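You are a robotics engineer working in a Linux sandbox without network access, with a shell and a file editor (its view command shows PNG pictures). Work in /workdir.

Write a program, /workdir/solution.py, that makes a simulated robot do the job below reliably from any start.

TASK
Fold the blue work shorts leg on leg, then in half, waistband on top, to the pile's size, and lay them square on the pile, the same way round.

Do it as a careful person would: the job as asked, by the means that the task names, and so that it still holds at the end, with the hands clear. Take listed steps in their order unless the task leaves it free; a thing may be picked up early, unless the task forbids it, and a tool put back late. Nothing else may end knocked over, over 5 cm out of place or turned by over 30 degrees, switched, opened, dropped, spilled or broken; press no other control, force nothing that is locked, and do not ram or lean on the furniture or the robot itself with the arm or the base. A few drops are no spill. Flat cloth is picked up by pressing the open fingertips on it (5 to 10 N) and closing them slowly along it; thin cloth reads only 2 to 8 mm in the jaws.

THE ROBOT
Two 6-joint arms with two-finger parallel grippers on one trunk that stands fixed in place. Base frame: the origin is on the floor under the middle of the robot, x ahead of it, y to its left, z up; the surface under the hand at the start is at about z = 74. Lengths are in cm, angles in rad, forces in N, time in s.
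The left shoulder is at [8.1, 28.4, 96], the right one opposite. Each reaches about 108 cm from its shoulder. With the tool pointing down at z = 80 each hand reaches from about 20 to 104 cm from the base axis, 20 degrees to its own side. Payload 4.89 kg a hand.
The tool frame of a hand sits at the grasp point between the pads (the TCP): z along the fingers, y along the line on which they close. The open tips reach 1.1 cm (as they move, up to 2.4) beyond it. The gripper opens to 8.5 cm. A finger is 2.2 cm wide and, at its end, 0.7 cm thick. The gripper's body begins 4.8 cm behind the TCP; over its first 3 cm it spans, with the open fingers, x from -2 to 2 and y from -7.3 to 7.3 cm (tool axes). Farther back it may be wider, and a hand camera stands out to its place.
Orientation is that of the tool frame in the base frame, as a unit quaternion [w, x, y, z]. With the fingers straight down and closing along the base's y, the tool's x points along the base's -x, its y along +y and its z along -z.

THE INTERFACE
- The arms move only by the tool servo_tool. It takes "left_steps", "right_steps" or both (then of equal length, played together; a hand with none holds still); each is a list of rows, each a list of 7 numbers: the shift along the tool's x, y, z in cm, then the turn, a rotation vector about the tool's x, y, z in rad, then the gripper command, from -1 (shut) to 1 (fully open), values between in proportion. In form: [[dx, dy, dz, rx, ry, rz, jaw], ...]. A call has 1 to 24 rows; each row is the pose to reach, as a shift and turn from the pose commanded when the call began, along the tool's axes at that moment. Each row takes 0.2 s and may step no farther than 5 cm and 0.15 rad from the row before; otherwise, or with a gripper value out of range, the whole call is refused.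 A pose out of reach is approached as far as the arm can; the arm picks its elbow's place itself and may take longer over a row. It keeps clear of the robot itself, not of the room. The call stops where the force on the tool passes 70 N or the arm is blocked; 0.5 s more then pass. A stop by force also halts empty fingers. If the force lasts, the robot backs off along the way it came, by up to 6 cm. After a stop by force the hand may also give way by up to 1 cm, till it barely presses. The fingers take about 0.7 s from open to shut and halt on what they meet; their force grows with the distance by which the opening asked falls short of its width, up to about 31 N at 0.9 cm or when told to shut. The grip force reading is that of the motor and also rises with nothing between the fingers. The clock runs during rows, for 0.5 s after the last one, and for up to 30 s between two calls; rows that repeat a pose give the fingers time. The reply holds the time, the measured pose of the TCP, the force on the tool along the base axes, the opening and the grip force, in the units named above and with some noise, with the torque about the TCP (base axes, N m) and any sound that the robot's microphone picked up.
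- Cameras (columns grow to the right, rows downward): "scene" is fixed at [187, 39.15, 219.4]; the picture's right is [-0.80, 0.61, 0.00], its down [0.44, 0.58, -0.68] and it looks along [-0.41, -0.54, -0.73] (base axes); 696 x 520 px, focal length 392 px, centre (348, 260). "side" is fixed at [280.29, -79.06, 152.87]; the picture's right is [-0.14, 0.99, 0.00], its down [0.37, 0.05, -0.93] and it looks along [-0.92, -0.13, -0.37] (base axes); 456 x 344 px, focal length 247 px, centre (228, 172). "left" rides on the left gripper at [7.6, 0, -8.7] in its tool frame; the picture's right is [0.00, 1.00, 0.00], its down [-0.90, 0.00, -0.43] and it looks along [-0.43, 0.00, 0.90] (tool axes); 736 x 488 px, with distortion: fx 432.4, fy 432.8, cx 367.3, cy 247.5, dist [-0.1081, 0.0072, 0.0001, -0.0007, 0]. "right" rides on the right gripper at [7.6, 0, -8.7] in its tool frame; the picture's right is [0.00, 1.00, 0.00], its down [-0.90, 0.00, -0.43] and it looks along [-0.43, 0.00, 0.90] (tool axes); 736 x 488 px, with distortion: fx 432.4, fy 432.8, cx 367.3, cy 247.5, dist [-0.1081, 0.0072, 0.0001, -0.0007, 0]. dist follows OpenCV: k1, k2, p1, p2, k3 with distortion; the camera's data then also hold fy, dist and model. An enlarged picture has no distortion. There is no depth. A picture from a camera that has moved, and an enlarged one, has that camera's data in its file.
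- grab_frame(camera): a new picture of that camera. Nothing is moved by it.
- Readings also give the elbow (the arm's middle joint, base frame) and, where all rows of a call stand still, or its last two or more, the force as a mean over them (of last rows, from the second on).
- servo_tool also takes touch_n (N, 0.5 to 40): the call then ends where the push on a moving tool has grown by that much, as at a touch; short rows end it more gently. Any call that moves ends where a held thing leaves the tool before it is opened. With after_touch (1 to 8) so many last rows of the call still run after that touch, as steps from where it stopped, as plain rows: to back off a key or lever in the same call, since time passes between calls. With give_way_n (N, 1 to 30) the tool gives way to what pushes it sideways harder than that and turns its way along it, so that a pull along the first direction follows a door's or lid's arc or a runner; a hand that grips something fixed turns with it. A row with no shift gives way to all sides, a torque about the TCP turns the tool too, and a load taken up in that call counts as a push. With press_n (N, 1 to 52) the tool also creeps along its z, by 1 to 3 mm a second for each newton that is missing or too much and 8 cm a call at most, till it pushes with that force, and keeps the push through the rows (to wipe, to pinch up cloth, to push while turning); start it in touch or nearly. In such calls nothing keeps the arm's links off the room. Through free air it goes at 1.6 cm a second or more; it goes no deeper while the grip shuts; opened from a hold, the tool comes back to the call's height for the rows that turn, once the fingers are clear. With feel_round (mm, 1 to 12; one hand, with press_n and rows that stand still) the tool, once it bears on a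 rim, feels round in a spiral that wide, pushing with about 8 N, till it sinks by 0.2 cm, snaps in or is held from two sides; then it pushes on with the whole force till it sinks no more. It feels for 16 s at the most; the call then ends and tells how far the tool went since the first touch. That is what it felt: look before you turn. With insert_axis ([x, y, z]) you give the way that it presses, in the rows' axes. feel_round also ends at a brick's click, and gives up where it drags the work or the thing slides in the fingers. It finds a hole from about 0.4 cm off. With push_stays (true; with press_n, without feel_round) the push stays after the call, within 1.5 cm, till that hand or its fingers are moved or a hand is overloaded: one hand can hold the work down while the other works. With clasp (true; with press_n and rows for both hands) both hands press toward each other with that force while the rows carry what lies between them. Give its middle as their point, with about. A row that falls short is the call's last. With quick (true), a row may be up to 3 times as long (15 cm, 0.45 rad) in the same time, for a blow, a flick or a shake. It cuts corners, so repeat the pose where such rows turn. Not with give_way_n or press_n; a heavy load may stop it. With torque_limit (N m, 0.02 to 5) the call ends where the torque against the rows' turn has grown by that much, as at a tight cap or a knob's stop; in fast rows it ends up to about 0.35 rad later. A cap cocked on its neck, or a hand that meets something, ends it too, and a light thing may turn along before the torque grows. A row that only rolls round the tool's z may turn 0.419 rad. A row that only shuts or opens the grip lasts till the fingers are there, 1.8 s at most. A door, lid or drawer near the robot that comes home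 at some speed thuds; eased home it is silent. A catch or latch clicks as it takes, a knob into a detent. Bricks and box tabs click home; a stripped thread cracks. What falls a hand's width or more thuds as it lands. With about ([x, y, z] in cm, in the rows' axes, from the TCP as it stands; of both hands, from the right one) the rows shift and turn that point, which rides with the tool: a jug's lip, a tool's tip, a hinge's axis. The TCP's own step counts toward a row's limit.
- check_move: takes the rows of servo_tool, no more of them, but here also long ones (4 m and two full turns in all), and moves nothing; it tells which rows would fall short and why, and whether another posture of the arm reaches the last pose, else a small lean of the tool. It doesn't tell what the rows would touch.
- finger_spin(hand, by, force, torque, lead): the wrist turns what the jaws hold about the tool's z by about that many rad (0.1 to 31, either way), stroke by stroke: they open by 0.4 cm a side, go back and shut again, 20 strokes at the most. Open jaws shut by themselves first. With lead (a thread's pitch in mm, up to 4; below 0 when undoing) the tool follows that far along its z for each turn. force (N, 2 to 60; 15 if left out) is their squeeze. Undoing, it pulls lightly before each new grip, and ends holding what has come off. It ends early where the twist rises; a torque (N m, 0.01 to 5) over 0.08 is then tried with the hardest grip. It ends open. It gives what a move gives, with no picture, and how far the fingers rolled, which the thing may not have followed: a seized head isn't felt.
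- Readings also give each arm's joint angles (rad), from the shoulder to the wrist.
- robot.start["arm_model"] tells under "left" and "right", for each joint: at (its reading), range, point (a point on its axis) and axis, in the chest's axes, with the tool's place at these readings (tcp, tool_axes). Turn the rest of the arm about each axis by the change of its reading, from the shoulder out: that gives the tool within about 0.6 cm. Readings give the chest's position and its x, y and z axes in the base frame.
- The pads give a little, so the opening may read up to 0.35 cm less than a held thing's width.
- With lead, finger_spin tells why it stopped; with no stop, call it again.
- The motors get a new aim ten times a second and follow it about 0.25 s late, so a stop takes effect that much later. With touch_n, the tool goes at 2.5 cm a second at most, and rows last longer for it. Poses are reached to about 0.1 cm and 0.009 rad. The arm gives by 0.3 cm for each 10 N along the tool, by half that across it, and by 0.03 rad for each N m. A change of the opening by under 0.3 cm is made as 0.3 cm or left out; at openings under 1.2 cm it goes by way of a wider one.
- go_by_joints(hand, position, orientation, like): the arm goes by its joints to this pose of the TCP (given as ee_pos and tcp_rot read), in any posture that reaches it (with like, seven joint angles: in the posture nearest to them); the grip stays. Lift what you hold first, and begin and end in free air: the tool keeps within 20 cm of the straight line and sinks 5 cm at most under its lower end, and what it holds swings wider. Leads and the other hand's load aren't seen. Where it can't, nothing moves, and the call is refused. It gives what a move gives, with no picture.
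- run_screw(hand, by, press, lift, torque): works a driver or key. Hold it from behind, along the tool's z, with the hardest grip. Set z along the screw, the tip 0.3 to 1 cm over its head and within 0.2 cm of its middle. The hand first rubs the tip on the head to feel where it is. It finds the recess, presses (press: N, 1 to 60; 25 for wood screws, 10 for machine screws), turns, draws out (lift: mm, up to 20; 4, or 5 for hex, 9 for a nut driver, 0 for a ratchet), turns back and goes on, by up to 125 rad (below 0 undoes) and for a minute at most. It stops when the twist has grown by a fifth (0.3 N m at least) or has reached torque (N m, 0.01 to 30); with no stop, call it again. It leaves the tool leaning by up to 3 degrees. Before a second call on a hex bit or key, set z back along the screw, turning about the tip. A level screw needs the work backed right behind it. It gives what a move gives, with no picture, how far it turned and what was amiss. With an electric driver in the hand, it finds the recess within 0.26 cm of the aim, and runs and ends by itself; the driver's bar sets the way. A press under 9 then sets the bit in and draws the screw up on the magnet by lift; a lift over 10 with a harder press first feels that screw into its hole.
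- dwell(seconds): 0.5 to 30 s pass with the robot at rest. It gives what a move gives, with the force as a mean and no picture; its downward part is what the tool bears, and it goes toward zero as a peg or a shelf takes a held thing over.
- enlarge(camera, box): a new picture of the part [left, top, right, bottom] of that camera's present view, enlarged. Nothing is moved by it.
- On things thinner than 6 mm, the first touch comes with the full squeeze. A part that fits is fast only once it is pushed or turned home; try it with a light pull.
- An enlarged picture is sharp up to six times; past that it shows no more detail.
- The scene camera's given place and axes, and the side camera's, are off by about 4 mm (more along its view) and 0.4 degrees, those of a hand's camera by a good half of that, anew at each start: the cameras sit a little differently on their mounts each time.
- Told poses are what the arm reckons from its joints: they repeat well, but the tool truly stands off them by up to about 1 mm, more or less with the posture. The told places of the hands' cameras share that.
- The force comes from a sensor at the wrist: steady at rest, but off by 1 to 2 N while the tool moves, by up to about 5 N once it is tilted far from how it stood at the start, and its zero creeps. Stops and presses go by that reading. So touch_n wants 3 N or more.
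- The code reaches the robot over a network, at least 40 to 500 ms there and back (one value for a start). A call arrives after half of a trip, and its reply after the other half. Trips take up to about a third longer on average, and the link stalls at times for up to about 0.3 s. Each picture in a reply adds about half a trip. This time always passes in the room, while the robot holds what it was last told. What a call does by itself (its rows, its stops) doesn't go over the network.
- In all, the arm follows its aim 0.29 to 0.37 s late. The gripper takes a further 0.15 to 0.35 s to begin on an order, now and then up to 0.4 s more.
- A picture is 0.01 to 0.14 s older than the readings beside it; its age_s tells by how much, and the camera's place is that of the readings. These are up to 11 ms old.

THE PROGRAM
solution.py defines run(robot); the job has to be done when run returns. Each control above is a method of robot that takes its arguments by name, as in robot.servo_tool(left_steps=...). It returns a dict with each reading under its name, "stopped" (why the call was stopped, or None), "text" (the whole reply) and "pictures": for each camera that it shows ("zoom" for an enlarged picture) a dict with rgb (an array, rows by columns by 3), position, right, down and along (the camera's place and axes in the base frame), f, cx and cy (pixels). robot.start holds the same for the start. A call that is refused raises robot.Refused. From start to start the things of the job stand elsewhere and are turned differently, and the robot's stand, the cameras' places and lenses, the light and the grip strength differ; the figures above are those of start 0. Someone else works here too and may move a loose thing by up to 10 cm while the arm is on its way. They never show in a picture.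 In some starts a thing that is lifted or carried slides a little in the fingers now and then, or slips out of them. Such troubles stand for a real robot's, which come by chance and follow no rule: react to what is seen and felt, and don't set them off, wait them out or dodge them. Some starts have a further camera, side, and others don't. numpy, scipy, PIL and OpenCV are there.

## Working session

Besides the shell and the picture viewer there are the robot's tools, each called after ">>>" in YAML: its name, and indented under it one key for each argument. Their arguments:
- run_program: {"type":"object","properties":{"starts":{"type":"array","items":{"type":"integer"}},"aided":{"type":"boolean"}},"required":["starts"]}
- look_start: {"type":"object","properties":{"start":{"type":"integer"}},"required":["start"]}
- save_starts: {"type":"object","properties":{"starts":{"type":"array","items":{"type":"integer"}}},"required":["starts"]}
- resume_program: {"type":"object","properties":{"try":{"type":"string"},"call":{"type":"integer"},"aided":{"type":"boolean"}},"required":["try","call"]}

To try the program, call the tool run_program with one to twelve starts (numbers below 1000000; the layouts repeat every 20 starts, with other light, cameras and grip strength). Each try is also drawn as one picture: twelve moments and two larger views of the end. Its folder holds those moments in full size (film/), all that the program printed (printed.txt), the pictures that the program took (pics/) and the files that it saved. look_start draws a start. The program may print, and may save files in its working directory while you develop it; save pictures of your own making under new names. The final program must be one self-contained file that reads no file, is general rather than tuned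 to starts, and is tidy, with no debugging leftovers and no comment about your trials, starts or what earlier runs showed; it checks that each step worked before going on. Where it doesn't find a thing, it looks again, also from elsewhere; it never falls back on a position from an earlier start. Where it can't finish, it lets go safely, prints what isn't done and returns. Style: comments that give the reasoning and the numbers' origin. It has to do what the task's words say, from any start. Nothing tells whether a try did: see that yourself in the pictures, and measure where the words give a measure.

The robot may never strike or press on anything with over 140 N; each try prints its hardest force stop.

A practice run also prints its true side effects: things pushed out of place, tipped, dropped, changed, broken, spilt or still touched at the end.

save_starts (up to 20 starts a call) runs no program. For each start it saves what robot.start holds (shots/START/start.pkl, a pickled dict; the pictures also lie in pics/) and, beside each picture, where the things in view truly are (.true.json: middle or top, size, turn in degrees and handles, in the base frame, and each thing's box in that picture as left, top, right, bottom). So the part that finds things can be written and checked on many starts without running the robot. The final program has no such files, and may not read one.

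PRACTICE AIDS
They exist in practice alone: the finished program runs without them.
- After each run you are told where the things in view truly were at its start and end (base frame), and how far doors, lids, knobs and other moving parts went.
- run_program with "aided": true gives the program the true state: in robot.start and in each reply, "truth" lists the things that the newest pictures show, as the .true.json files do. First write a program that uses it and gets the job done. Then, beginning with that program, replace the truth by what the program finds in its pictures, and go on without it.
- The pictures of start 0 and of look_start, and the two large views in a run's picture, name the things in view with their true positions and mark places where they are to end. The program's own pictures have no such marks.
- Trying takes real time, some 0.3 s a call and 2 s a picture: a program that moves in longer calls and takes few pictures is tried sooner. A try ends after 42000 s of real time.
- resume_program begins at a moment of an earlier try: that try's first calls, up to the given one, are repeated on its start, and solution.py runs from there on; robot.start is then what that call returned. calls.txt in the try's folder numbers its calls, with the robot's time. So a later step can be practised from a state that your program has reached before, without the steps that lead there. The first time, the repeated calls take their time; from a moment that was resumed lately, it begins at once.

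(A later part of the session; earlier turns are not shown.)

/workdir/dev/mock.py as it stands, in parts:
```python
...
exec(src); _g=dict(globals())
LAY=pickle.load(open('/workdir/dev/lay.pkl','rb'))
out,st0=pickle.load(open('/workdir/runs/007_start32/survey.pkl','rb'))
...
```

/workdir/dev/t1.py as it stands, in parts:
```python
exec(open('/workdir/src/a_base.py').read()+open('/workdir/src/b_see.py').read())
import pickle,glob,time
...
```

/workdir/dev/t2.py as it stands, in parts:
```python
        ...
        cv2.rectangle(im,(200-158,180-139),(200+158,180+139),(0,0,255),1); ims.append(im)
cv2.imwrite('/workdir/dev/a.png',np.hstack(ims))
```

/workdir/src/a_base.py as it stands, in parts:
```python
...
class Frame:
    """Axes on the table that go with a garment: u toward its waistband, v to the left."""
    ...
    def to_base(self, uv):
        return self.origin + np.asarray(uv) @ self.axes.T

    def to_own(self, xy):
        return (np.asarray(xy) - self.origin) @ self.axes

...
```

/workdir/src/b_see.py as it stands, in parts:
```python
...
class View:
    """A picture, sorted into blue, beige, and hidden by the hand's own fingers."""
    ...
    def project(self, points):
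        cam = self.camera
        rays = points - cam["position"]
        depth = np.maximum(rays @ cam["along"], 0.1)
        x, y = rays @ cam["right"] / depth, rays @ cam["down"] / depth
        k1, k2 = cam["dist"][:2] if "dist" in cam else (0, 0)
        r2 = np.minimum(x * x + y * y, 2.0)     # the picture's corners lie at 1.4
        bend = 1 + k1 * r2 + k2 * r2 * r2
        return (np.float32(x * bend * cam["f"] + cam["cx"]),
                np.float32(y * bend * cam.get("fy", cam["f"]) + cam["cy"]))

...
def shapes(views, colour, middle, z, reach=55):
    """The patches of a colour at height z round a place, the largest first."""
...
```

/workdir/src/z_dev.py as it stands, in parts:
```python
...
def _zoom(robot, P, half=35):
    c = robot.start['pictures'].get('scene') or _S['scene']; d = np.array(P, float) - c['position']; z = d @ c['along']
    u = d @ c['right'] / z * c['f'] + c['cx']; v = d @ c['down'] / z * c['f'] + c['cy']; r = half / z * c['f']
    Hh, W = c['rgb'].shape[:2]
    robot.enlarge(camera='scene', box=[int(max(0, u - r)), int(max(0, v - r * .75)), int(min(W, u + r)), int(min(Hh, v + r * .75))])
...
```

>>> run_program:
  starts: [1,5,15,7,10,9]
  aided: true

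```text
start 1: the program ran to its end; ended at 80 s after 55 calls; force stops 0; side effects: none; picture: runs/009_start1/film.png
truly, at the start (base frame, cm): blue work shorts middle [48.8, 0.0, 74.3], its own corners (two of the hem, then the upper outer ends) [[25.0, 31.7, 74.7], [25.0, -31.7, 74.7], [73.0, -19.8, 74.7], [72.9, 19.5, 75.1]], the middle of its top edge [73.0, 0.0, 74.2], 100% lying open; folded beige shorts middle [38.6, -53.0, 76.4], turned -89.0 degrees; folded black shorts middle [37.8, -53.2, 74.8], turned -91.0 degrees; orange packet middle [94.5, 2.5, 75.2], turned -176.0 degrees
truly, at the end (base frame, cm): blue work shorts middle [36.5, -50.6, 78.1], its own corners (two of the hem, then the upper outer ends) [[42.4, -69.0, 76.6], [43.5, -67.8, 77.8], [52.7, -52.9, 76.9], [52.2, -56.1, 78.3]], the middle of its top edge [51.0, -36.8, 79.5], 33% lying open; folded beige shorts middle [38.6, -53.0, 76.4], turned -89.0 degrees; spares box right front ear middle [84.9, -21.1, 74.1], turned to -0.0 degrees (shut 90.0, open 0.0)
truly, parts that move: spares box right front ear turns from 90 (shut) to 0 (open) degrees: -0 at the start, -0 to -0 on the way, -0 at the end; spares box right side turns from 90 (shut) to 0 (open) degrees: 0 at the start, 0 to 0 on the way, 0 at the end; spares box right back ear turns from 90 (shut) to 0 (open) degrees: 0 at the start, 0 to 0 on the way, 0 at the end; spares box front wall turns from 90 (shut) to 0 (open) degrees: -0 at the start, -0 to -0 on the way, -0 at the end; spares box wall top turns from 90 (shut) to 0 (open) degrees: -0 at the start, -0 to -0 on the way, -0 at the end; spares box inner wall turns from 90 (shut) to 0 (open) degrees: 0 at the start, 0 to 0 on the way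, 0 at the end; spares box back wall turns from 90 (shut) to 0 (open) degrees: -0 at the start, -0 to -0 on the way, -0 at the end; spares box right lid wing turns from 90 (shut) to 0 (open) degrees: 0 at the start, 0 to 0 on the way, 0 at the end
op 77.3
[fold_legs] t=32.9  off=0.1 | [63.71, -24.47, 82.21] F=[-0.4, -0.4, -1.0] w=2.52 | [27.66, -33.88, 82.51] F=[-0.5, 0.3, 0.3] w=2.48
  TRUTH fold_legs [[25.2, -32.1, 75.9], [25.2, -31.7, 74.2], [73.1, -19.4, 74.3], [72.0, -21.5, 75.0]] neck [72.8, -2.0, 76.5] top 77.2
find_packet [25.36 -0.4 ] -1.4 err1.14 left0.08 right-28.49 -32.09
find_pile [ 24.31 -37.5 ] 0.7 L27.7 W30.5 top75.7 True
choose {'left': (40, -20, 0), 'right': (40, 25, 4)} 1.8 cpu 0.9
[fold_onto_pile] t=46.8  off=0.1 | [45.44, -4.69, 89.38] F=[-1.2, 0.0, 0.5] w=6.01 | [44.78, -26.64, 89.52] F=[1.0, -0.9, 0.0] w=6.03
lies_as_seen (np.True_, [431, 515])
[fold_onto_pile] t=49.1  off=0.1 | [45.31, -4.68, 77.39] F=[-1.1, 1.0, 0.3] w=6.01 | [44.87, -26.65, 77.33] F=[0.9, -0.3, 0.6] w=6.03
[press] t=50.9  off=1.1 | [45.33, -4.64, 76.51] F=[-1.8, 0.8, 4.9] w=6.01 | [44.84, -26.66, 76.5] F=[0.5, -0.3, 5.1] w=6.03
[pinch] t=55.7  off=0.2 | [45.28, -4.45, 76.91] F=[-2.8, -2.7, 8.1] w=0.69 | [44.8, -26.97, 76.99] F=[0.8, 2.2, 7.5] w=0.92
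[carry] t=58.4  off=0.1 | [45.3, -4.36, 105.15] F=[-1.4, -0.5, -1.5] w=0.64 | [44.82, -26.99, 105.2] F=[1.1, -0.3, -1.5] w=0.69
  TRUTH carry [[42.4, -32.0, 86.0], [45.6, -31.8, 85.2], [47.1, -17.0, 76.2], [49.0, -20.5, 77.8]] neck [51.5, -1.9, 78.6] top 105.4
[carry] t=63.5  off=0.1 | [51.91, -40.35, 105.23] F=[-1.9, -0.7, -1.5] w=0.64 | [52.2, -63.08, 105.23] F=[1.5, 1.6, -1.8] w=0.69
  TRUTH carry [[50.4, -67.9, 86.0], [53.8, -68.0, 85.4], [52.9, -51.6, 76.7], [56.8, -56.1, 78.3]] neck [57.1, -37.4, 78.8] top 105.4
[carry] t=68.9  off=0.7 | [27.7, -40.67, 80.75] F=[6.0, -1.1, 11.5] w=0.64 | [25.71, -63.36, 80.23] F=[6.2, 2.1, 8.7] w=0.71
  TRUTH carry [[42.9, -68.9, 76.8], [43.9, -67.6, 77.9], [52.9, -52.6, 76.9], [52.5, -55.8, 78.3]] neck [51.1, -36.5, 79.5] top 81.0
[fold_onto_pile] t=72.3  off=0.7 | [32.44, -40.53, 85.13] F=[-0.9, -0.6, 1.2] w=3.51 | [27.52, -63.33, 85.04] F=[1.5, -0.3, -1.0] w=3.51
  TRUTH fold_onto_pile [[42.4, -69.0, 76.6], [43.5, -67.8, 77.8], [52.7, -52.9, 76.9], [52.2, -56.1, 78.3]] neck [51.0, -36.8, 79.5] top 80.5
[inspect] t=75.7  off=0.1 | [54.36, -10.52, 105.13] F=[-0.9, -0.9, -0.5] w=8.53 | [39.58, -63.35, 107.03] F=[1.7, -0.5, -1.3] w=8.53
{'near': np.float64(1.4068371983510037), 'far': np.float64(0.34230806613345166), 'left': np.float64(1.530373915278888), 'right': np.float64(1.3536371858115075)}
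  TRUTH end [[42.4, -69.0, 76.6], [43.5, -67.8, 77.8], [52.7, -52.9, 76.9], [52.2, -56.1, 78.3]] neck [51.0, -36.8, 79.5] top 80.5

start 5: the program ran to its end; ended at 82 s after 55 calls; force stops 0; side effects: none; picture: runs/009_start5/film.png
truly, at the start (base frame, cm): blue work shorts middle [61.5, 3.9, 74.3], its own corners (two of the hem, then the upper outer ends) [[37.8, 35.7, 74.7], [37.7, -27.8, 74.6], [85.6, -16.0, 74.7], [85.6, 23.3, 75.1]], the middle of its top edge [85.7, 3.9, 74.2], 100% lying open
truly, at the end (base frame, cm): blue work shorts middle [48.7, -55.1, 78.0], its own corners (two of the hem, then the upper outer ends) [[57.2, -72.6, 77.3], [58.9, -70.9, 77.6], [64.6, -57.3, 77.5], [63.8, -59.3, 79.2]], the middle of its top edge [61.8, -40.5, 79.9], 33% lying open; folded beige shorts middle [50.8, -57.6, 76.4], turned -85.0 degrees
truly, parts that move: spares box right front ear turns from 90 (shut) to 0 (open) degrees: -0 at the start, -0 to -0 on the way, -0 at the end; spares box right side turns from 90 (shut) to 0 (open) degrees: 0 at the start, 0 to 0 on the way, 0 at the end; spares box inner wall turns from 90 (shut) to 0 (open) degrees: 0 at the start, 0 to 0 on the way, 0 at the end; spares box wall top turns from 90 (shut) to 0 (open) degrees: -0 at the start, -0 to -0 on the way, -0 at the end; spares box front wall turns from 90 (shut) to 0 (open) degrees: -0 at the start, -0 to -0 on the way, -0 at the end; spares box right back ear turns from 90 (shut) to 0 (open) degrees: 0 at the start, 0 to 0 on the way, 0 at the end; spares box back wall turns from 90 (shut) to 0 (open) degrees: -0 at the start, -0 to -0 on the way, -0 at the end; spares box left front ear turns from 90 (shut) to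 0 (open) degrees: -0 at the start, -0 to -0 on the way, -0 at the end
[fold_legs] t=32.8  off=0.0 | [77.21, -21.68, 82.34] F=[0.6, -0.6, -0.7] w=2.52 | [42.15, -30.51, 82.17] F=[-0.6, 0.0, -0.6] w=2.47
  TRUTH fold_legs [[38.2, -29.0, 75.5], [37.8, -27.8, 74.2], [85.8, -15.8, 74.3], [84.7, -17.4, 75.5]] neck [85.6, 2.1, 76.2] top 76.6
find_packet [38.19  2.76] -0.6 err0.93 left-0.24 right-28.28 -31.52
find_pile [ 35.78 -43.42] 4.9 L27.6 W30.4 top76.1 True
choose {'left': (40, -5, 4), 'right': (40, 25, 4)} 2.3 cpu 0.5
[fold_onto_pile] t=46.5  off=0.1 | [58.34, -1.45, 89.4] F=[0.6, -1.0, -1.9] w=6.05 | [58.04, -22.98, 89.43] F=[-0.8, 0.6, -0.5] w=6.05
lies_as_seen (np.True_, [511, 469])
[fold_onto_pile] t=48.8  off=0.1 | [58.26, -1.54, 77.41] F=[-0.2, -0.8, -1.6] w=6.05 | [58.07, -22.95, 77.38] F=[-1.0, 0.7, -0.6] w=6.05
[press] t=50.5  off=1.1 | [58.31, -1.52, 76.49] F=[-1.9, -0.5, 10.5] w=6.12 | [58.11, -22.99, 76.47] F=[-2.0, 1.5, 8.3] w=6.07
[pinch] t=59.1  off=0.0 | [58.29, -1.2, 76.9] F=[-0.5, -2.7, 6.9] w=0.77 | [58.13, -23.34, 76.92] F=[-2.4, 1.9, 8.2] w=0.79
[carry] t=61.8  off=0.3 | [58.18, -1.24, 105.18] F=[-0.3, -2.1, -3.1] w=0.72 | [58.11, -23.27, 105.41] F=[-1.0, 1.5, -2.3] w=0.77
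  TRUTH carry [[55.4, -28.7, 85.7], [57.3, -26.7, 83.6], [60.3, -14.7, 76.8], [62.3, -17.6, 78.7]] neck [63.7, 1.1, 78.3] top 105.5
[carry] t=66.8  off=0.1 | [63.34, -44.31, 105.46] F=[0.1, -1.4, -3.2] w=0.72 | [65.17, -66.38, 105.46] F=[-0.9, 2.9, -1.5] w=0.77
  TRUTH carry [[63.8, -71.5, 85.5], [66.1, -69.9, 83.8], [67.2, -57.2, 77.2], [70.3, -59.7, 79.2]] neck [68.8, -41.3, 78.8] top 105.7
[carry] t=72.0  off=0.4 | [38.59, -46.38, 80.99] F=[2.7, -1.8, 3.4] w=0.77 | [39.11, -68.56, 80.58] F=[1.7, 2.9, 2.7] w=0.77
  TRUTH carry [[57.4, -72.6, 77.2], [59.1, -70.9, 77.6], [65.0, -57.6, 77.4], [64.6, -60.0, 78.6]] neck [63.0, -40.8, 79.5] top 81.2
[fold_onto_pile] t=74.5  off=0.4 | [40.27, -46.16, 85.65] F=[-0.6, -0.4, -2.1] w=3.48 | [40.9, -68.46, 85.53] F=[-1.3, 0.4, -0.4] w=3.48
  TRUTH fold_onto_pile [[57.2, -72.6, 77.3], [58.9, -70.9, 77.6], [64.6, -57.3, 77.5], [63.8, -59.3, 79.2]] neck [61.8, -40.5, 79.9] top 80.2
[inspect] t=77.9  off=0.1 | [62.29, -16.22, 105.75] F=[-0.4, -1.1, -1.0] w=8.52 | [52.96, -68.43, 107.53] F=[-1.1, 1.5, -1.1] w=8.47
{'near': np.float64(1.529926798978453), 'far': np.float64(0.07906196338158722), 'left': np.float64(1.3785675804365878), 'right': np.float64(0.7495539772606357)}
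  TRUTH end [[57.2, -72.6, 77.3], [58.9, -70.9, 77.6], [64.6, -57.3, 77.5], [63.8, -59.3, 79.2]] neck [61.8, -40.5, 79.9] top 80.2

start 15: the program ran to its end; ended at 84 s after 56 calls; force stops 0; side effects: none; picture: runs/009_start15/film.png
truly, at the start (base frame, cm): blue work shorts middle [57.2, 16.0, 74.3], its own corners (two of the hem, then the upper outer ends) [[33.2, 47.5, 74.6], [33.6, -15.9, 74.6], [81.5, -3.7, 74.7], [81.2, 35.6, 75.1]], the middle of its top edge [81.4, 16.2, 74.2], 100% lying open; folded beige shorts middle [49.7, -43.8, 76.4], turned -89.0 degrees
truly, at the end (base frame, cm): blue work shorts middle [47.6, -41.0, 78.1], its own corners (two of the hem, then the upper outer ends) [[53.7, -59.5, 77.4], [55.1, -58.7, 78.4], [63.4, -44.1, 77.4], [63.3, -46.0, 78.6]], the middle of its top edge [62.1, -26.7, 79.4], 32% lying open; folded beige shorts middle [49.7, -43.8, 76.4], turned -89.0 degrees
truly, parts that move: spares box right front ear turns from 90 (shut) to 0 (open) degrees: -0 at the start, -0 to -0 on the way, -0 at the end; spares box right side turns from 90 (shut) to 0 (open) degrees: 0 at the start, 0 to 0 on the way, 0 at the end; spares box inner wall turns from 90 (shut) to 0 (open) degrees: 0 at the start, 0 to 0 on the way, 0 at the end; spares box wall top turns from 90 (shut) to 0 (open) degrees: -0 at the start, -0 to -0 on the way, -0 at the end; spares box front wall turns from 90 (shut) to 0 (open) degrees: -0 at the start, -0 to -0 on the way, -0 at the end; spares box right back ear turns from 90 (shut) to 0 (open) degrees: 0 at the start, 0 to 0 on the way, 0 at the end; spares box back wall turns from 90 (shut) to 0 (open) degrees: -0 at the start, -0 to -0 on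 the way, -0 at the end; spares box right lid wing turns from 90 (shut) to 0 (open) degrees: 0 at the start, 0 to 0 on the way, 0 at the end
0.0, 0.1, -0.4] w=2.48
  TRUTH fold_legs [[35.0, -15.6, 76.7], [33.8, -15.9, 74.2], [81.6, -3.4, 74.2], [80.9, -4.6, 75.2]] neck [81.3, 14.8, 76.1] top 76.7
find_packet [33.71 15.54] -0.8 err0.81 left-0.35 right-28.21 -31.55
find_pile [ 35.2  -28.22] 1.3 L27.6 W30.5 top76.3 True
choose {'left': (50, 25, 4), 'right': (40, 25, 4)} 2.5 cpu 0.3
[fold_onto_pile] t=49.2  off=0.1 | [53.94, 11.36, 89.34] F=[-0.7, 1.3, -2.6] w=5.98 | [53.61, -10.18, 89.4] F=[0.5, -2.0, 0.1] w=6.05
lies_as_seen (np.True_, [462, 476])
[fold_onto_pile] t=51.7  off=0.1 | [53.94, 11.48, 77.26] F=[-0.8, 1.4, -2.6] w=5.98 | [53.66, -10.29, 77.44] F=[0.7, -1.5, 1.4] w=6.05
[press] t=53.5  off=1.2 | [53.97, 11.38, 76.31] F=[-2.8, 1.9, 13.3] w=6.09 | [53.65, -10.36, 76.84] F=[0.6, -1.8, 1.0] w=6.05
[press] t=55.3  off=0.3 | [53.93, 11.39, 76.34] F=[-1.1, 3.0, 8.4] w=6.05 | [53.69, -10.37, 76.52] F=[-0.3, 0.0, 7.7] w=6.05
[pinch] t=60.1  off=0.1 | [54.0, 11.76, 76.68] F=[1.0, -0.6, 7.3] w=0.71 | [53.69, -10.65, 77.0] F=[1.2, 1.2, 8.8] w=0.68
[carry] t=63.0  off=0.3 | [53.92, 11.7, 105.26] F=[-0.4, -0.4, -4.6] w=0.68 | [53.65, -10.72, 105.64] F=[0.0, -0.2, -2.0] w=0.65
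  TRUTH carry [[50.7, -16.5, 87.6], [54.5, -16.1, 85.5], [56.5, -2.3, 77.2], [59.1, -4.3, 78.5]] neck [61.3, 14.3, 79.6] top 105.9
[carry] t=68.3  off=0.1 | [62.65, -30.41, 105.58] F=[-0.8, -1.1, -4.7] w=0.65 | [63.05, -52.87, 105.65] F=[0.2, 0.7, -0.5] w=0.65
  TRUTH carry [[61.3, -57.9, 87.4], [65.6, -58.2, 85.7], [65.0, -44.0, 77.6], [68.0, -46.1, 78.9]] neck [68.5, -27.3, 79.7] top 106.0
[carry] t=73.7  off=0.2 | [36.56, -30.96, 80.6] F=[2.0, 0.1, -1.0] w=0.68 | [36.94, -53.33, 80.7] F=[2.4, -0.7, 1.9] w=0.68
  TRUTH carry [[53.7, -59.5, 77.4], [55.1, -58.7, 78.4], [63.4, -44.2, 77.4], [63.3, -46.0, 78.8]] neck [62.1, -26.8, 79.5] top 81.0
[fold_onto_pile] t=76.3  off=0.1 | [38.29, -30.88, 85.48] F=[-0.9, 0.9, -3.8] w=3.47 | [38.71, -53.33, 85.7] F=[1.6, -2.0, 0.7] w=3.47
  TRUTH fold_onto_pile [[53.7, -59.5, 77.4], [55.1, -58.7, 78.4], [63.4, -44.1, 77.4], [63.3, -46.0, 78.6]] neck [62.1, -26.7, 79.4] top 80.3
[inspect] t=79.9  off=0.1 | [60.32, -0.82, 105.49] F=[-1.0, 0.3, -3.7] w=8.53 | [50.67, -53.34, 107.67] F=[0.2, -1.7, 0.8] w=8.47
{'near': np.float64(1.3013139404294713), 'far': np.float64(0.12263682044050128), 'left': np.float64(2.079135994536479), 'right': np.float64(1.042995098886653)}
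  TRUTH end [[53.7, -59.5, 77.4], [55.1, -58.7, 78.4], [63.4, -44.1, 77.4], [63.3, -46.0, 78.6]] neck [62.1, -26.7, 79.4] top 80.3

start 7: the program ran to its end; ended at 31 s after 24 calls; force stops 0; side effects: none; picture: runs/009_start7/film.png
truly, at the start (base frame, cm): blue work shorts middle [53.8, 5.0, 74.3], its own corners (two of the hem, then the upper outer ends) [[30.0, 36.7, 74.7], [30.0, -26.7, 74.7], [78.0, -14.8, 74.7], [77.9, 24.5, 75.1]], the middle of its top edge [78.0, 5.0, 74.2], 100% lying open; folded beige shorts middle [46.8, -45.7, 76.4], turned -91.0 degrees; folded black shorts middle [46.0, -45.8, 74.8], turned -93.0 degrees
truly, at the end (base frame, cm): blue work shorts middle [54.0, -9.5, 74.6], its own corners (two of the hem, then the upper outer ends) [[31.0, -27.3, 75.8], [30.1, -26.8, 74.2], [78.0, -14.7, 74.3], [77.0, -15.1, 75.7]], the middle of its top edge [77.9, 4.1, 75.7], 50% lying open; spares box right front ear middle [89.9, -16.1, 74.1], turned to -0.0 degrees (shut 90.0, open 0.0); folded beige shorts middle [46.8, -45.7, 76.4], turned -91.0 degrees; folded black shorts middle [46.0, -45.8, 74.8], turned -93.0 degrees; spares box right side middle [89.9, -27.8, 74.1], turned to 0.0 degrees (shut 90.0, open 0.0); spares box right back ear middle [90.0, -39.4, 74.1], turned to 0.0 degrees (shut 90.0, open 0.0); spares box front wall middle [101.0, -16.3, 74.1], turned to -0.0 degrees (shut 90.0, open 0.0); spares box wall top middle [101.0, -13.5, 74.1], turned to -0.0 degrees (shut 90.0, open 0.0); spares box inner wall middle [101.0, -10.8, 74.1], turned to 0.0 degrees (shut 90.0, open 0.0); spares box middle [101.0, -27.8, 74.1], turned 180.0 degrees; blue packet middle [101.0, -0.5,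 75.1], turned 176.0 degrees; orange packet middle [99.5, 7.5, 75.2], turned -176.0 degrees; spares box leaflet middle [73.9, -55.0, 87.3], turned 90.0 degrees; spares box back wall middle [101.0, -39.4, 74.1], turned to -0.0 degrees (shut 90.0, open 0.0); spares box right lid wing middle [90.9, -50.8, 74.1], turned to 0.0 degrees (shut 90.0, open 0.0); spares box left front ear middle [112.1, -16.1, 74.1], turned to -0.0 degrees (shut 90.0, open 0.0)
truly, parts that move: spares box right front ear turns from 90 (shut) to 0 (open) degrees: -0 at the start, -0 to -0 on the way, -0 at the end; spares box right side turns from 90 (shut) to 0 (open) degrees: 0 at the start, 0 to 0 on the way, 0 at the end; spares box right back ear turns from 90 (shut) to 0 (open) degrees: 0 at the start, 0 to 0 on the way, 0 at the end; spares box front wall turns from 90 (shut) to 0 (open) degrees: -0 at the start, -0 to -0 on the way, -0 at the end; spares box wall top turns from 90 (shut) to 0 (open) degrees: -0 at the start, -0 to -0 on the way, -0 at the end; spares box inner wall turns from 90 (shut) to 0 (open) degrees: 0 at the start, 0 to 0 on the way, 0 at the end; spares box back wall turns from 90 (shut) to 0 (open) degrees: -0 at the start, -0 to -0 on the way, -0 at the end; spares box right lid wing turns from 90 (shut) to 0 (open) degrees: 0 at the start, 0 to 0 on the way, 0 at the end
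{'left': 16, 'right': 8}
find_shorts [30.27  4.91] -0.0 L47.3 hw31.4 skew0.18
find_pile [ 33.36 -29.97] -0.6 L27.6 W30.6 top75.7 True
choose {'left': (0, 20), 'right': (0, 35)} 2.2 cpu 0.3
[fold_legs] t=16.8  off=0.0 | [69.43, 25.95, 79.94] F=[0.2, 0.5, 0.3] w=3.41 | [34.0, 34.97, 79.93] F=[0.3, 0.2, -0.3] w=3.45
lies_as_seen (np.True_, [213, 311])
[fold_legs] t=18.5  off=0.1 | [69.45, 26.24, 76.94] F=[0.3, -0.2, 0.3] w=3.41 | [33.96, 34.81, 77.02] F=[0.2, 0.2, -0.6] w=3.45
[press] t=20.2  off=0.6 | [69.49, 26.22, 76.53] F=[-1.9, -0.2, 8.5] w=3.45 | [33.99, 34.87, 76.56] F=[-2.1, -1.0, 7.6] w=3.48
lies_as_seen (np.True_, [165, 215])
[pinch] t=23.0  off=0.1 | [69.92, 24.91, 76.68] F=[-2.5, 2.8, 7.3] w=0.64 | [34.25, 33.51, 76.69] F=[1.0, 1.9, 7.1] w=0.64
[fold_legs] t=28.6  off=0.2 | [69.76, -15.75, 78.33] F=[-2.1, -0.4, 0.6] w=0.2 | [34.24, -24.29, 78.29] F=[2.2, 1.7, -0.2] w=0.48
  TRUTH fold_legs [[31.1, -22.4, 75.6], [30.1, -26.8, 74.2], [78.0, -14.7, 74.3], [76.8, -15.1, 75.5]] neck [77.9, 4.0, 75.7] top 78.6
Not done: the left leg was lost on the way (None).
[let_go] t=30.6  off=0.2 | [69.84, -15.68, 84.28] F=[-0.2, 0.2, -0.3] w=4.0 | [34.23, -24.37, 84.16] F=[-1.0, -0.3, -0.4] w=4.0
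  TRUTH end [[31.0, -27.3, 75.8], [30.1, -26.8, 74.2], [78.0, -14.7, 74.3], [77.0, -15.1, 75.7]] neck [77.9, 4.1, 75.7] top 76.7

start 10: the program ran to its end; ended at 96 s after 56 calls; force stops 0; side effects: none; picture: runs/009_start10/film.png
truly, at the start (base frame, cm): blue work shorts middle [46.5, 6.7, 74.3], its own corners (two of the hem, then the upper outer ends) [[23.8, 39.2, 74.6], [21.7, -24.2, 74.7], [70.0, -13.9, 74.7], [71.2, 25.3, 75.1]], the middle of its top edge [70.7, 5.9, 74.2], 100% lying open; spares box right front ear middle [84.9, -21.1, 74.1], turned to -0.0 degrees (shut 90.0, open 0.0); spares box right side middle [84.9, -32.8, 74.1], turned to 0.0 degrees (shut 90.0, open 0.0); spares box leaflet middle [68.9, -60.0, 87.3], turned 90.0 degrees; spares box right back ear middle [85.0, -44.4, 74.1], turned to 0.0 degrees (shut 90.0, open 0.0); folded beige shorts middle [41.3, -56.5, 76.4], turned -91.0 degrees; folded black shorts middle [40.5, -56.4, 74.8], turned -94.0 degrees
truly, at the end (base frame, cm): blue work shorts middle [39.0, -53.8, 78.1], its own corners (two of the hem, then the upper outer ends) [[44.1, -70.4, 77.4], [45.9, -71.3, 78.9], [55.0, -59.8, 77.5], [53.9, -59.6, 79.4]], the middle of its top edge [54.9, -40.8, 79.2], 31% lying open; spares box right front ear middle [84.9, -21.1, 74.1], turned to -0.0 degrees (shut 90.0, open 0.0); folded beige shorts middle [41.3, -56.5, 76.4], turned -91.0 degrees
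truly, parts that move: spares box right front ear turns from 90 (shut) to 0 (open) degrees: -0 at the start, -0 to -0 on the way, -0 at the end; spares box right side turns from 90 (shut) to 0 (open) degrees: 0 at the start, 0 to 0 on the way, 0 at the end; spares box right back ear turns from 90 (shut) to 0 (open) degrees: 0 at the start, 0 to 0 on the way, 0 at the end; spares box inner wall turns from 90 (shut) to 0 (open) degrees: 0 at the start, 0 to 0 on the way, 0 at the end; spares box wall top turns from 90 (shut) to 0 (open) degrees: -0 at the start, -0 to -0 on the way, -0 at the end; spares box front wall turns from 90 (shut) to 0 (open) degrees: -0 at the start, -0 to -0 on the way, -0 at the end
4, 75.6] top 77.3
[fold_legs] t=39.1  off=0.1 | [59.02, -18.21, 82.41] F=[0.2, -0.7, -0.5] w=2.56 | [23.91, -25.23, 82.16] F=[0.1, 0.8, -0.3] w=2.52
  TRUTH fold_legs [[21.6, -21.8, 75.7], [21.8, -24.3, 74.2], [70.0, -13.7, 74.4], [68.6, -13.4, 76.1]] neck [70.4, 5.4, 75.6] top 76.8
find_packet [23.19  8.29] -3.3 err1.76 left-0.15 right-27.66 -31.13
find_pile [ 27.45 -39.91] -1.5 L27.4 W30.4 top76.7 True
choose {'left': (40, -20, 0), 'right': (40, 25, 4)} 1.7 cpu 1.0
[fold_onto_pile] t=56.5  off=0.1 | [43.09, 3.14, 89.48] F=[0.4, -0.2, -0.3] w=6.0 | [41.85, -17.75, 89.52] F=[0.2, -0.2, -1.0] w=6.04
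lies_as_seen (np.True_, [511, 454])
[fold_onto_pile] t=59.7  off=0.1 | [43.05, 3.05, 77.44] F=[0.4, -0.5, -0.2] w=6.0 | [41.91, -17.84, 77.39] F=[0.3, 0.2, -0.7] w=6.04
[press] t=61.7  off=1.2 | [43.08, 3.09, 76.45] F=[-0.6, 0.2, 9.4] w=6.08 | [41.91, -17.88, 76.45] F=[-0.6, 0.3, 8.1] w=6.08
[pinch] t=66.3  off=0.1 | [43.09, 3.4, 76.9] F=[1.6, -1.1, 7.1] w=0.76 | [41.93, -18.18, 76.91] F=[-0.3, 3.5, 8.6] w=0.8
[carry] t=69.5  off=0.2 | [43.01, 3.42, 105.76] F=[0.4, -1.1, -1.9] w=0.76 | [41.85, -18.2, 105.81] F=[0.4, 1.5, -2.3] w=0.72
  TRUTH carry [[36.6, -22.6, 87.6], [40.6, -24.2, 85.4], [44.0, -12.8, 77.1], [46.7, -12.8, 79.6]] neck [49.2, 3.8, 78.8] top 106.5
[carry] t=75.4  off=0.1 | [54.62, -43.97, 105.99] F=[-0.1, -0.3, -2.6] w=0.72 | [54.01, -65.6, 105.96] F=[-0.2, 1.6, -2.3] w=0.68
  TRUTH carry [[51.9, -70.6, 87.1], [54.4, -72.0, 85.8], [56.3, -60.0, 77.6], [59.0, -60.0, 80.1]] neck [61.8, -43.4, 79.4] top 106.6
[carry] t=81.4  off=0.1 | [30.44, -43.16, 81.19] F=[3.7, -2.1, 1.3] w=0.72 | [27.91, -64.86, 81.03] F=[1.9, 2.0, 0.3] w=0.72
  TRUTH carry [[44.1, -70.4, 77.5], [45.9, -71.2, 79.1], [55.0, -59.8, 77.6], [53.8, -59.4, 79.7]] neck [54.8, -41.1, 79.8] top 81.5
[fold_onto_pile] t=86.1  off=0.1 | [35.41, -43.31, 86.1] F=[0.8, -0.2, -0.9] w=3.52 | [29.7, -64.95, 86.05] F=[-0.3, 0.2, -1.5] w=3.52
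  TRUTH fold_onto_pile [[44.1, -70.4, 77.4], [45.9, -71.3, 78.9], [55.0, -59.8, 77.5], [53.9, -59.6, 79.4]] neck [54.9, -40.8, 79.2] top 80.6
[inspect] t=90.3  off=0.1 | [57.39, -13.35, 106.13] F=[1.1, -0.2, -0.6] w=8.52 | [41.65, -64.97, 108.02] F=[0.0, 0.0, -1.8] w=8.52
{'near': np.float64(1.7971973022599057), 'far': np.float64(0.033240165381226205), 'left': np.float64(0.679437647930959), 'right': np.float64(0.253658917494068)}
  TRUTH end [[44.1, -70.4, 77.4], [45.9, -71.3, 78.9], [55.0, -59.8, 77.5], [53.9, -59.6, 79.4]] neck [54.9, -40.8, 79.2] top 80.6

start 9: the program ran to its end; ended at 102 s after 55 calls; force stops 0; side effects: none; picture: runs/009_start9/film.png
truly, at the start (base frame, cm): blue work shorts middle [49.2, 5.9, 74.3], its own corners (two of the hem, then the upper outer ends) [[22.8, 35.5, 74.6], [28.2, -27.7, 74.6], [75.0, -11.8, 74.7], [71.5, 27.4, 75.0]], the middle of its top edge [73.3, 8.0, 74.2], 100% lying open; spares box right side middle [84.9, -32.8, 74.1], turned to 0.0 degrees (shut 90.0, open 0.0); spares box right front ear middle [85.0, -21.1, 74.1], turned to -0.0 degrees (shut 90.0, open 0.0); spares box right back ear middle [85.0, -44.3, 74.1], turned to 0.0 degrees (shut 90.0, open 0.0); spares box leaflet middle [69.0, -60.0, 87.3], turned 90.0 degrees; spares box middle [96.0, -32.8, 74.1], turned -180.0 degrees; spares box right lid wing middle [86.0, -55.7, 74.1], turned to 0.0 degrees (shut 90.0, open 0.0); spares box front wall middle [96.0, -21.2, 74.1], turned to -0.0 degrees (shut 90.0, open 0.0); spares box back wall middle [96.0, -44.4, 74.1], turned to -0.0 degrees (shut 90.0, open 0.0); spares box wall top middle [96.0, -18.5, 74.1], turned to -0.0 degrees (shut 90.0, open 0.0); folded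 beige shorts middle [41.9, -53.8, 76.4], turned -92.0 degrees; spares box inner wall middle [96.0, -15.8, 74.1], turned to 0.0 degrees (shut 90.0, open 0.0); folded black shorts middle [41.0, -53.6, 74.8], turned -95.0 degrees; spares box lid middle [96.0, -55.4, 74.1], turned to 0.0 degrees (shut 90.0, open 0.0)
truly, at the end (base frame, cm): blue work shorts middle [40.1, -51.1, 78.1], its own corners (two of the hem, then the upper outer ends) [[45.6, -66.2, 77.3], [48.0, -67.8, 78.8], [55.5, -56.1, 77.4], [54.7, -56.4, 80.2]], the middle of its top edge [55.0, -37.5, 79.3], 31% lying open; spares box right front ear middle [85.0, -21.1, 74.1], turned to -0.0 degrees (shut 90.0, open 0.0); folded beige shorts middle [41.8, -53.7, 76.4], turned -92.0 degrees; spares box leaflet middle [69.0, -60.0, 87.3], turned 90.0 degrees
truly, parts that move: spares box right side turns from 90 (shut) to 0 (open) degrees: 0 at the start, 0 to 0 on the way, 0 at the end; spares box right front ear turns from 90 (shut) to 0 (open) degrees: -0 at the start, -0 to -0 on the way, -0 at the end; spares box right back ear turns from 90 (shut) to 0 (open) degrees: 0 at the start, 0 to 0 on the way, 0 at the end; spares box right lid wing turns from 90 (shut) to 0 (open) degrees: 0 at the start, 0 to 0 on the way, 0 at the end; spares box front wall turns from 90 (shut) to 0 (open) degrees: -0 at the start, -0 to -0 on the way, -0 at the end; spares box back wall turns from 90 (shut) to 0 (open) degrees: -0 at the start, -0 to -0 on the way, -0 at the end; spares box wall top turns from 90 (shut) to 0 (open) degrees: -0 at the start, -0 to -0 on the way, -0 at the end; spares box inner wall turns from 90 (shut) to 0 (open) degrees: 0 at the start, 0 to 0 on the way, 0 at the end
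 77.6
[fold_legs] t=42.4  off=0.1 | [65.62, -18.11, 82.19] F=[-0.2, 0.3, -0.5] w=2.47 | [30.49, -29.34, 82.45] F=[0.1, 0.3, -0.7] w=2.51
  TRUTH fold_legs [[27.9, -27.4, 75.9], [28.4, -27.8, 74.2], [75.0, -11.6, 74.4], [73.9, -11.9, 76.1]] neck [73.0, 7.0, 76.1] top 77.0
find_packet [25.21  4.05] 4.0 err0.90 left-0.42 right-27.92 -31.17
find_pile [ 28.67 -37.87] -2.3 L27.2 W30.2 top76.7 True
choose {'left': (50, -5, 0), 'right': (40, 25, 4)} 2.5 cpu 0.8
[fold_onto_pile] t=60.6  off=0.1 | [46.27, 1.61, 89.4] F=[-1.3, 0.3, -1.6] w=6.04 | [47.68, -19.52, 89.37] F=[-3.3, -1.0, 0.4] w=6.04
lies_as_seen (np.True_, [499, 504])
[fold_onto_pile] t=64.2  off=0.1 | [46.21, 1.58, 77.29] F=[-1.4, 0.7, -1.4] w=6.04 | [47.74, -19.62, 77.4] F=[-2.9, -0.4, 0.8] w=6.04
[press] t=66.3  off=1.1 | [46.16, 1.55, 76.37] F=[-1.4, 0.7, 10.3] w=6.08 | [47.74, -19.63, 76.57] F=[-3.7, 0.1, 4.7] w=6.04
[pinch] t=71.7  off=0.4 | [46.18, 1.85, 77.08] F=[-0.7, -2.7, 10.1] w=0.8 | [47.76, -20.01, 76.97] F=[-4.2, 1.7, 7.3] w=1.25
[carry] t=74.7  off=0.2 | [46.13, 1.91, 105.32] F=[-1.4, -1.3, -4.0] w=0.76 | [47.73, -19.95, 105.64] F=[-3.7, 1.6, -1.4] w=1.22
  TRUTH carry [[42.3, -25.2, 86.3], [44.9, -23.8, 84.5], [47.9, -13.4, 76.9], [52.2, -12.6, 79.3]] neck [51.5, 3.5, 78.8] top 105.7
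[carry] t=81.0  off=0.1 | [55.59, -41.72, 105.53] F=[-1.9, -1.2, -3.1] w=0.76 | [54.56, -63.69, 105.71] F=[-2.6, 1.9, -0.9] w=0.68
  TRUTH carry [[49.7, -65.2, 85.8], [53.0, -67.6, 84.3], [56.7, -56.6, 77.3], [61.7, -56.8, 79.9]] neck [62.8, -40.4, 79.6] top 105.8
[carry] t=87.5  off=0.2 | [31.02, -40.65, 81.25] F=[1.7, -0.7, 1.1] w=0.76 | [28.8, -62.48, 81.03] F=[-1.2, 0.6, 0.8] w=0.72
  TRUTH carry [[45.9, -66.1, 77.3], [48.3, -67.6, 78.9], [55.6, -56.0, 77.5], [54.7, -55.9, 80.6]] neck [55.0, -37.8, 79.7] top 81.4
[fold_onto_pile] t=91.6  off=0.2 | [35.9, -40.81, 86.12] F=[-0.8, 0.2, -2.0] w=3.57 | [30.58, -62.62, 86.06] F=[-3.5, -0.5, 0.2] w=3.53
  TRUTH fold_onto_pile [[45.6, -66.2, 77.3], [48.0, -67.8, 78.8], [55.5, -56.1, 77.4], [54.7, -56.4, 80.2]] neck [55.0, -37.5, 79.3] top 80.4
[inspect] t=96.4  off=0.1 | [57.96, -10.81, 106.11] F=[-1.4, 0.2, -1.4] w=8.51 | [42.63, -62.61, 108.03] F=[-2.5, -0.5, -0.3] w=8.51
{'near': np.float64(1.2801259511432406), 'far': np.float64(0.2516390143217144), 'left': np.float64(1.6067903898707068), 'right': np.float64(-0.2570395827907639)}
  TRUTH end [[45.6, -66.2, 77.3], [48.0, -67.8, 78.8], [55.5, -56.1, 77.4], [54.7, -56.4, 80.2]] neck [55.0, -37.5, 79.3] top 80.4
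```

```bash
cd /workdir; ls runs/009_start1/pics | grep png | tr '\n' ' '; cat > dev/fin.py <<'E'
# usage: fin.py run-prefix : final view in the pile's true frame with its nominal box, the view after the first fold, and a scene zoom
import sys,glob,json,pickle,cv2,numpy as np
exec(open('/workdir/src/a_base.py').read()+open('/workdir/src/b_see.py').read())
LAY=pickle.load(open('/workdir/dev/lay.pkl','rb'))
def load(f):
    p={k:(np.array(v) if isinstance(v,list) else v) for k,v in json.load(open(f[:-4]+'.json')).items()}
    p['rgb']=cv2.imread(f)[...,::-1].copy(); return p
def warp(v,G,us,vs,z,s):
    U,W=np.meshgrid(np.arange(us[1],us[0],-1/s),np.arange(vs[1],vs[0],-1/s),indexing='ij')
    g=np.dstack([G.to_base(np.dstack([U,W])),np.full_like(U,z)]); im=cv2.remap(v.camera['rgb'],*v.project(g),cv2.INTER_CUBIC)[...,::-1].copy()
    return cv2.convertScaleAbs(im,alpha=1.25)
cols=[]
for d in sorted(sum((glob.glob(f'/workdir/runs/{a}*') for a in sys.argv[1:]),[])):
    n=int(d.split('start')[-1].split('_')[0]); T=LAY[n%20]; G=Frame(*T[3:]); F=Frame(*T[:3])
    fs=sorted(glob.glob(d+'/pics/*_right.png')); v=View(load(fs[-1])); im=warp(v,G,(-20,20),(-20,20),78.2,8)
    cv2.rectangle(im,(160-127,160-111),(160+127,160+111),(0,0,255),1); cv2.putText(im,d.split('/')[-1],(3,14),0,.5,(0,0,255),1)
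    sh=shapes([v],'blue',T[3:5],78.2,22)
    if sh:
        lo,hi=np.percentile(G.to_own(sh[0].rim),[.3,99.7],axis=0); print(d.split('/')[-1],f'out near {-13.9-lo[0]:.1f} far {hi[0]-13.9:.1f} left {hi[1]-15.85:.1f} right {-15.85-lo[1]:.1f} size {hi[0]-lo[0]:.1f} x {hi[1]-lo[1]:.1f}')
    ls=[f for f in sorted(glob.glob(d+'/pics/*_left.png')) if '/000_' not in f and load(f)['position'][2]>120 and F.to_own(load(f)['position'][:2])[1]<0]
    im2=np.zeros((432,320,3),'u1')
    if ls:
        im2=warp(View(load(ls[-1])),F,(-3,51),(-35,5),75,8); im2[::4,40]=(0,255,255)
    zs=sorted(glob.glob(d+'/pics/*_zoom.png')); im3=cv2.resize(cv2.imread(zs[-1]),(320,240),interpolation=cv2.INTER_AREA) if zs else np.zeros((240,320,3),'u1')
    cols.append(np.vstack([im,im2,im3]))
cols+=[cols[0]*0]*(-len(cols)%6 if len(cols)>6 else 0)
cv2.imwrite('/workdir/dev/a.png',np.vstack([np.hstack(cols[i:i+6]) for i in range(0,len(cols),6)]))
E
python3 dev/fin.py 009; for s in 1 5 15 10 9; do echo $s; grep -A1 -E "^\[pinch|^find_shorts|^choose" runs/009_start$s/printed.txt | grep -v '^--' | sed -n '1,7p' | grep -E "pinch|choose|find_sh|off=0.[0-9] \| \[[0-9.]*, -" | cut -c1-170; grep -m1 TRUTH runs/009_start$s/printed.txt; done
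```

```text
000_left.png 000_right.png 000_scene.png 000_side.png 001_scene.png 003_left.png 004_right.png 007_right.png 009_right.png 011_right.png 015_left.png 016_right.png 019_left.png 020_right.png 025_scene.png 026_zoom.png 028_scene.png 029_zoom.png 031_left.png 034_right.png 036_right.png 038_right.png 041_left.png 042_right.png 048_scene.png 049_zoom.png 051_scene.png 052_zoom.png 055_scene.png 056_zoom.png 058_scene.png 059_zoom.png 063_right.png 064_right.png 009_start1 out near 1.1 far -0.3 left 0.9 right -0.2 size 28.6 x 32.4
009_start10 out near 2.2 far -0.7 left 1.1 right -1.5 size 29.2 x 31.3
009_start15 out near 1.3 far -0.5 left 1.9 right -0.6 size 28.6 x 33.0
009_start5 out near 1.2 far -0.3 left 0.6 right -0.4 size 28.7 x 31.9
009_start7 out near 3.9 far -16.4 left 5.3 right -34.4 size 15.3 x 2.6
009_start9 out near 1.1 far -0.3 left 1.0 right -1.4 size 28.7 x 31.3
1
find_shorts [24.99 -0.14] -0.3 L47.3 hw31.6 skew0.31
choose {'left': (0, 20), 'right': (16, 35)} 2.1 cpu 0.3
[pinch] t=24.2  off=0.1 | [63.97, 18.71, 76.63] F=[-1.0, 2.2, 7.4] w=0.43 | [28.11, 28.45, 76.82] F=[0.4, 1.5, 7.2] w=0.43
[fold_legs] t=29.8  off=0.1 | [63.68, -20.03, 78.33] F=[-1.8, 0.6, -0.3] w=0.43 | [27.7, -29.34, 78.52] F=[1.3, 0.8, 1.2] w=0.36
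choose {'left': (40, -20, 0), 'right': (40, 25, 4)} 1.8 cpu 0.9
  TRUTH fold_legs [[25.2, -28.4, 75.4], [25.2, -31.7, 74.2], [73.1, -19.5, 74.4], [71.8, -20.8, 77.2]] neck [72.7, -2.1, 76.6] top 77.3
5
find_shorts [38.    3.53] -0.2 L47.2 hw31.3 skew0.19
choose {'left': (-16, 20), 'right': (-8, 35)} 2.5 cpu 0.3
[pinch] t=24.5  off=0.1 | [77.46, 23.5, 76.92] F=[0.1, -0.5, 6.2] w=0.24 | [42.46, 32.47, 76.71] F=[0.5, 0.9, 8.2] w=0.65
[fold_legs] t=30.0  off=0.3 | [77.23, -17.2, 78.33] F=[-1.8, -0.1, -0.5] w=0.24 | [42.19, -26.0, 78.14] F=[0.6, 0.8, -0.3] w=0.6
choose {'left': (40, -5, 4), 'right': (40, 25, 4)} 2.3 cpu 0.5
  TRUTH fold_legs [[38.5, -24.2, 76.1], [37.8, -27.8, 74.2], [85.8, -15.8, 74.4], [84.5, -17.1, 76.5]] neck [85.5, 2.0, 76.3] top 78.3
15
find_shorts [33.13 15.88] 0.2 L47.4 hw31.4 skew0.10
choose {'left': (0, 20), 'right': (-8, 35)} 1.2 cpu 0.3
[pinch] t=25.5  off=0.2 | [71.93, 35.88, 76.64] F=[-1.0, 2.9, 8.4] w=0.71 | [37.38, 44.6, 76.73] F=[1.1, 1.5, 6.2] w=0.41
[fold_legs] t=31.2  off=0.3 | [72.01, -4.43, 78.19] F=[-1.6, 0.0, -0.7] w=0.65 | [37.56, -13.39, 78.19] F=[0.7, 1.1, 0.2] w=0.41
choose {'left': (50, 25, 4), 'right': (40, 25, 4)} 2.5 cpu 0.3
  TRUTH fold_legs [[35.3, -11.3, 76.1], [33.8, -15.9, 74.2], [81.6, -3.4, 74.3], [80.9, -4.5, 75.6]] neck [81.3, 14.8, 76.2] top 77.5
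10
find_shorts [23.05  8.12] -2.4 L47.1 hw31.1 skew0.26
choose {'left': (8, 20), 'right': (16, 35)} 2.5 cpu 0.3
[pinch] t=29.4  off=0.1 | [60.92, 26.32, 76.72] F=[0.6, 1.8, 7.0] w=0.4 | [26.63, 36.24, 76.66] F=[0.8, 2.4, 8.2] w=0.4
[fold_legs] t=35.3  off=0.2 | [59.2, -13.76, 78.45] F=[0.4, -0.8, -0.1] w=0.36 | [24.14, -20.77, 78.18] F=[0.1, 1.2, 1.3] w=0.24
choose {'left': (40, -20, 0), 'right': (40, 25, 4)} 1.7 cpu 1.0
  TRUTH fold_legs [[21.6, -20.2, 76.5], [21.8, -24.2, 74.3], [70.0, -13.7, 74.4], [68.6, -13.3, 76.3]] neck [70.4, 5.4, 75.6] top 77.3
9
find_shorts [25.46  3.97] 4.7 L47.5 hw31.4 skew0.19
choose {'left': (0, 20), 'right': (16, 35)} 2.5 cpu 0.3
[pinch] t=32.5  off=0.1 | [61.89, 27.24, 76.6] F=[-0.1, 3.0, 6.6] w=0.3 | [25.62, 32.61, 76.86] F=[-0.2, 1.7, 5.6] w=0.46
[fold_legs] t=38.4  off=0.3 | [65.2, -13.6, 78.15] F=[-0.1, 0.3, 0.1] w=0.27 | [30.15, -24.84, 78.4] F=[0.5, 1.2, 0.4] w=0.46
choose {'left': (50, -5, 0), 'right': (40, 25, 4)} 2.5 cpu 0.8
  TRUTH fold_legs [[27.6, -24.3, 76.2], [28.4, -27.8, 74.2], [75.0, -11.6, 74.4], [73.9, -11.8, 76.2]] neck [73.0, 6.9, 76.2] top 77.6
```

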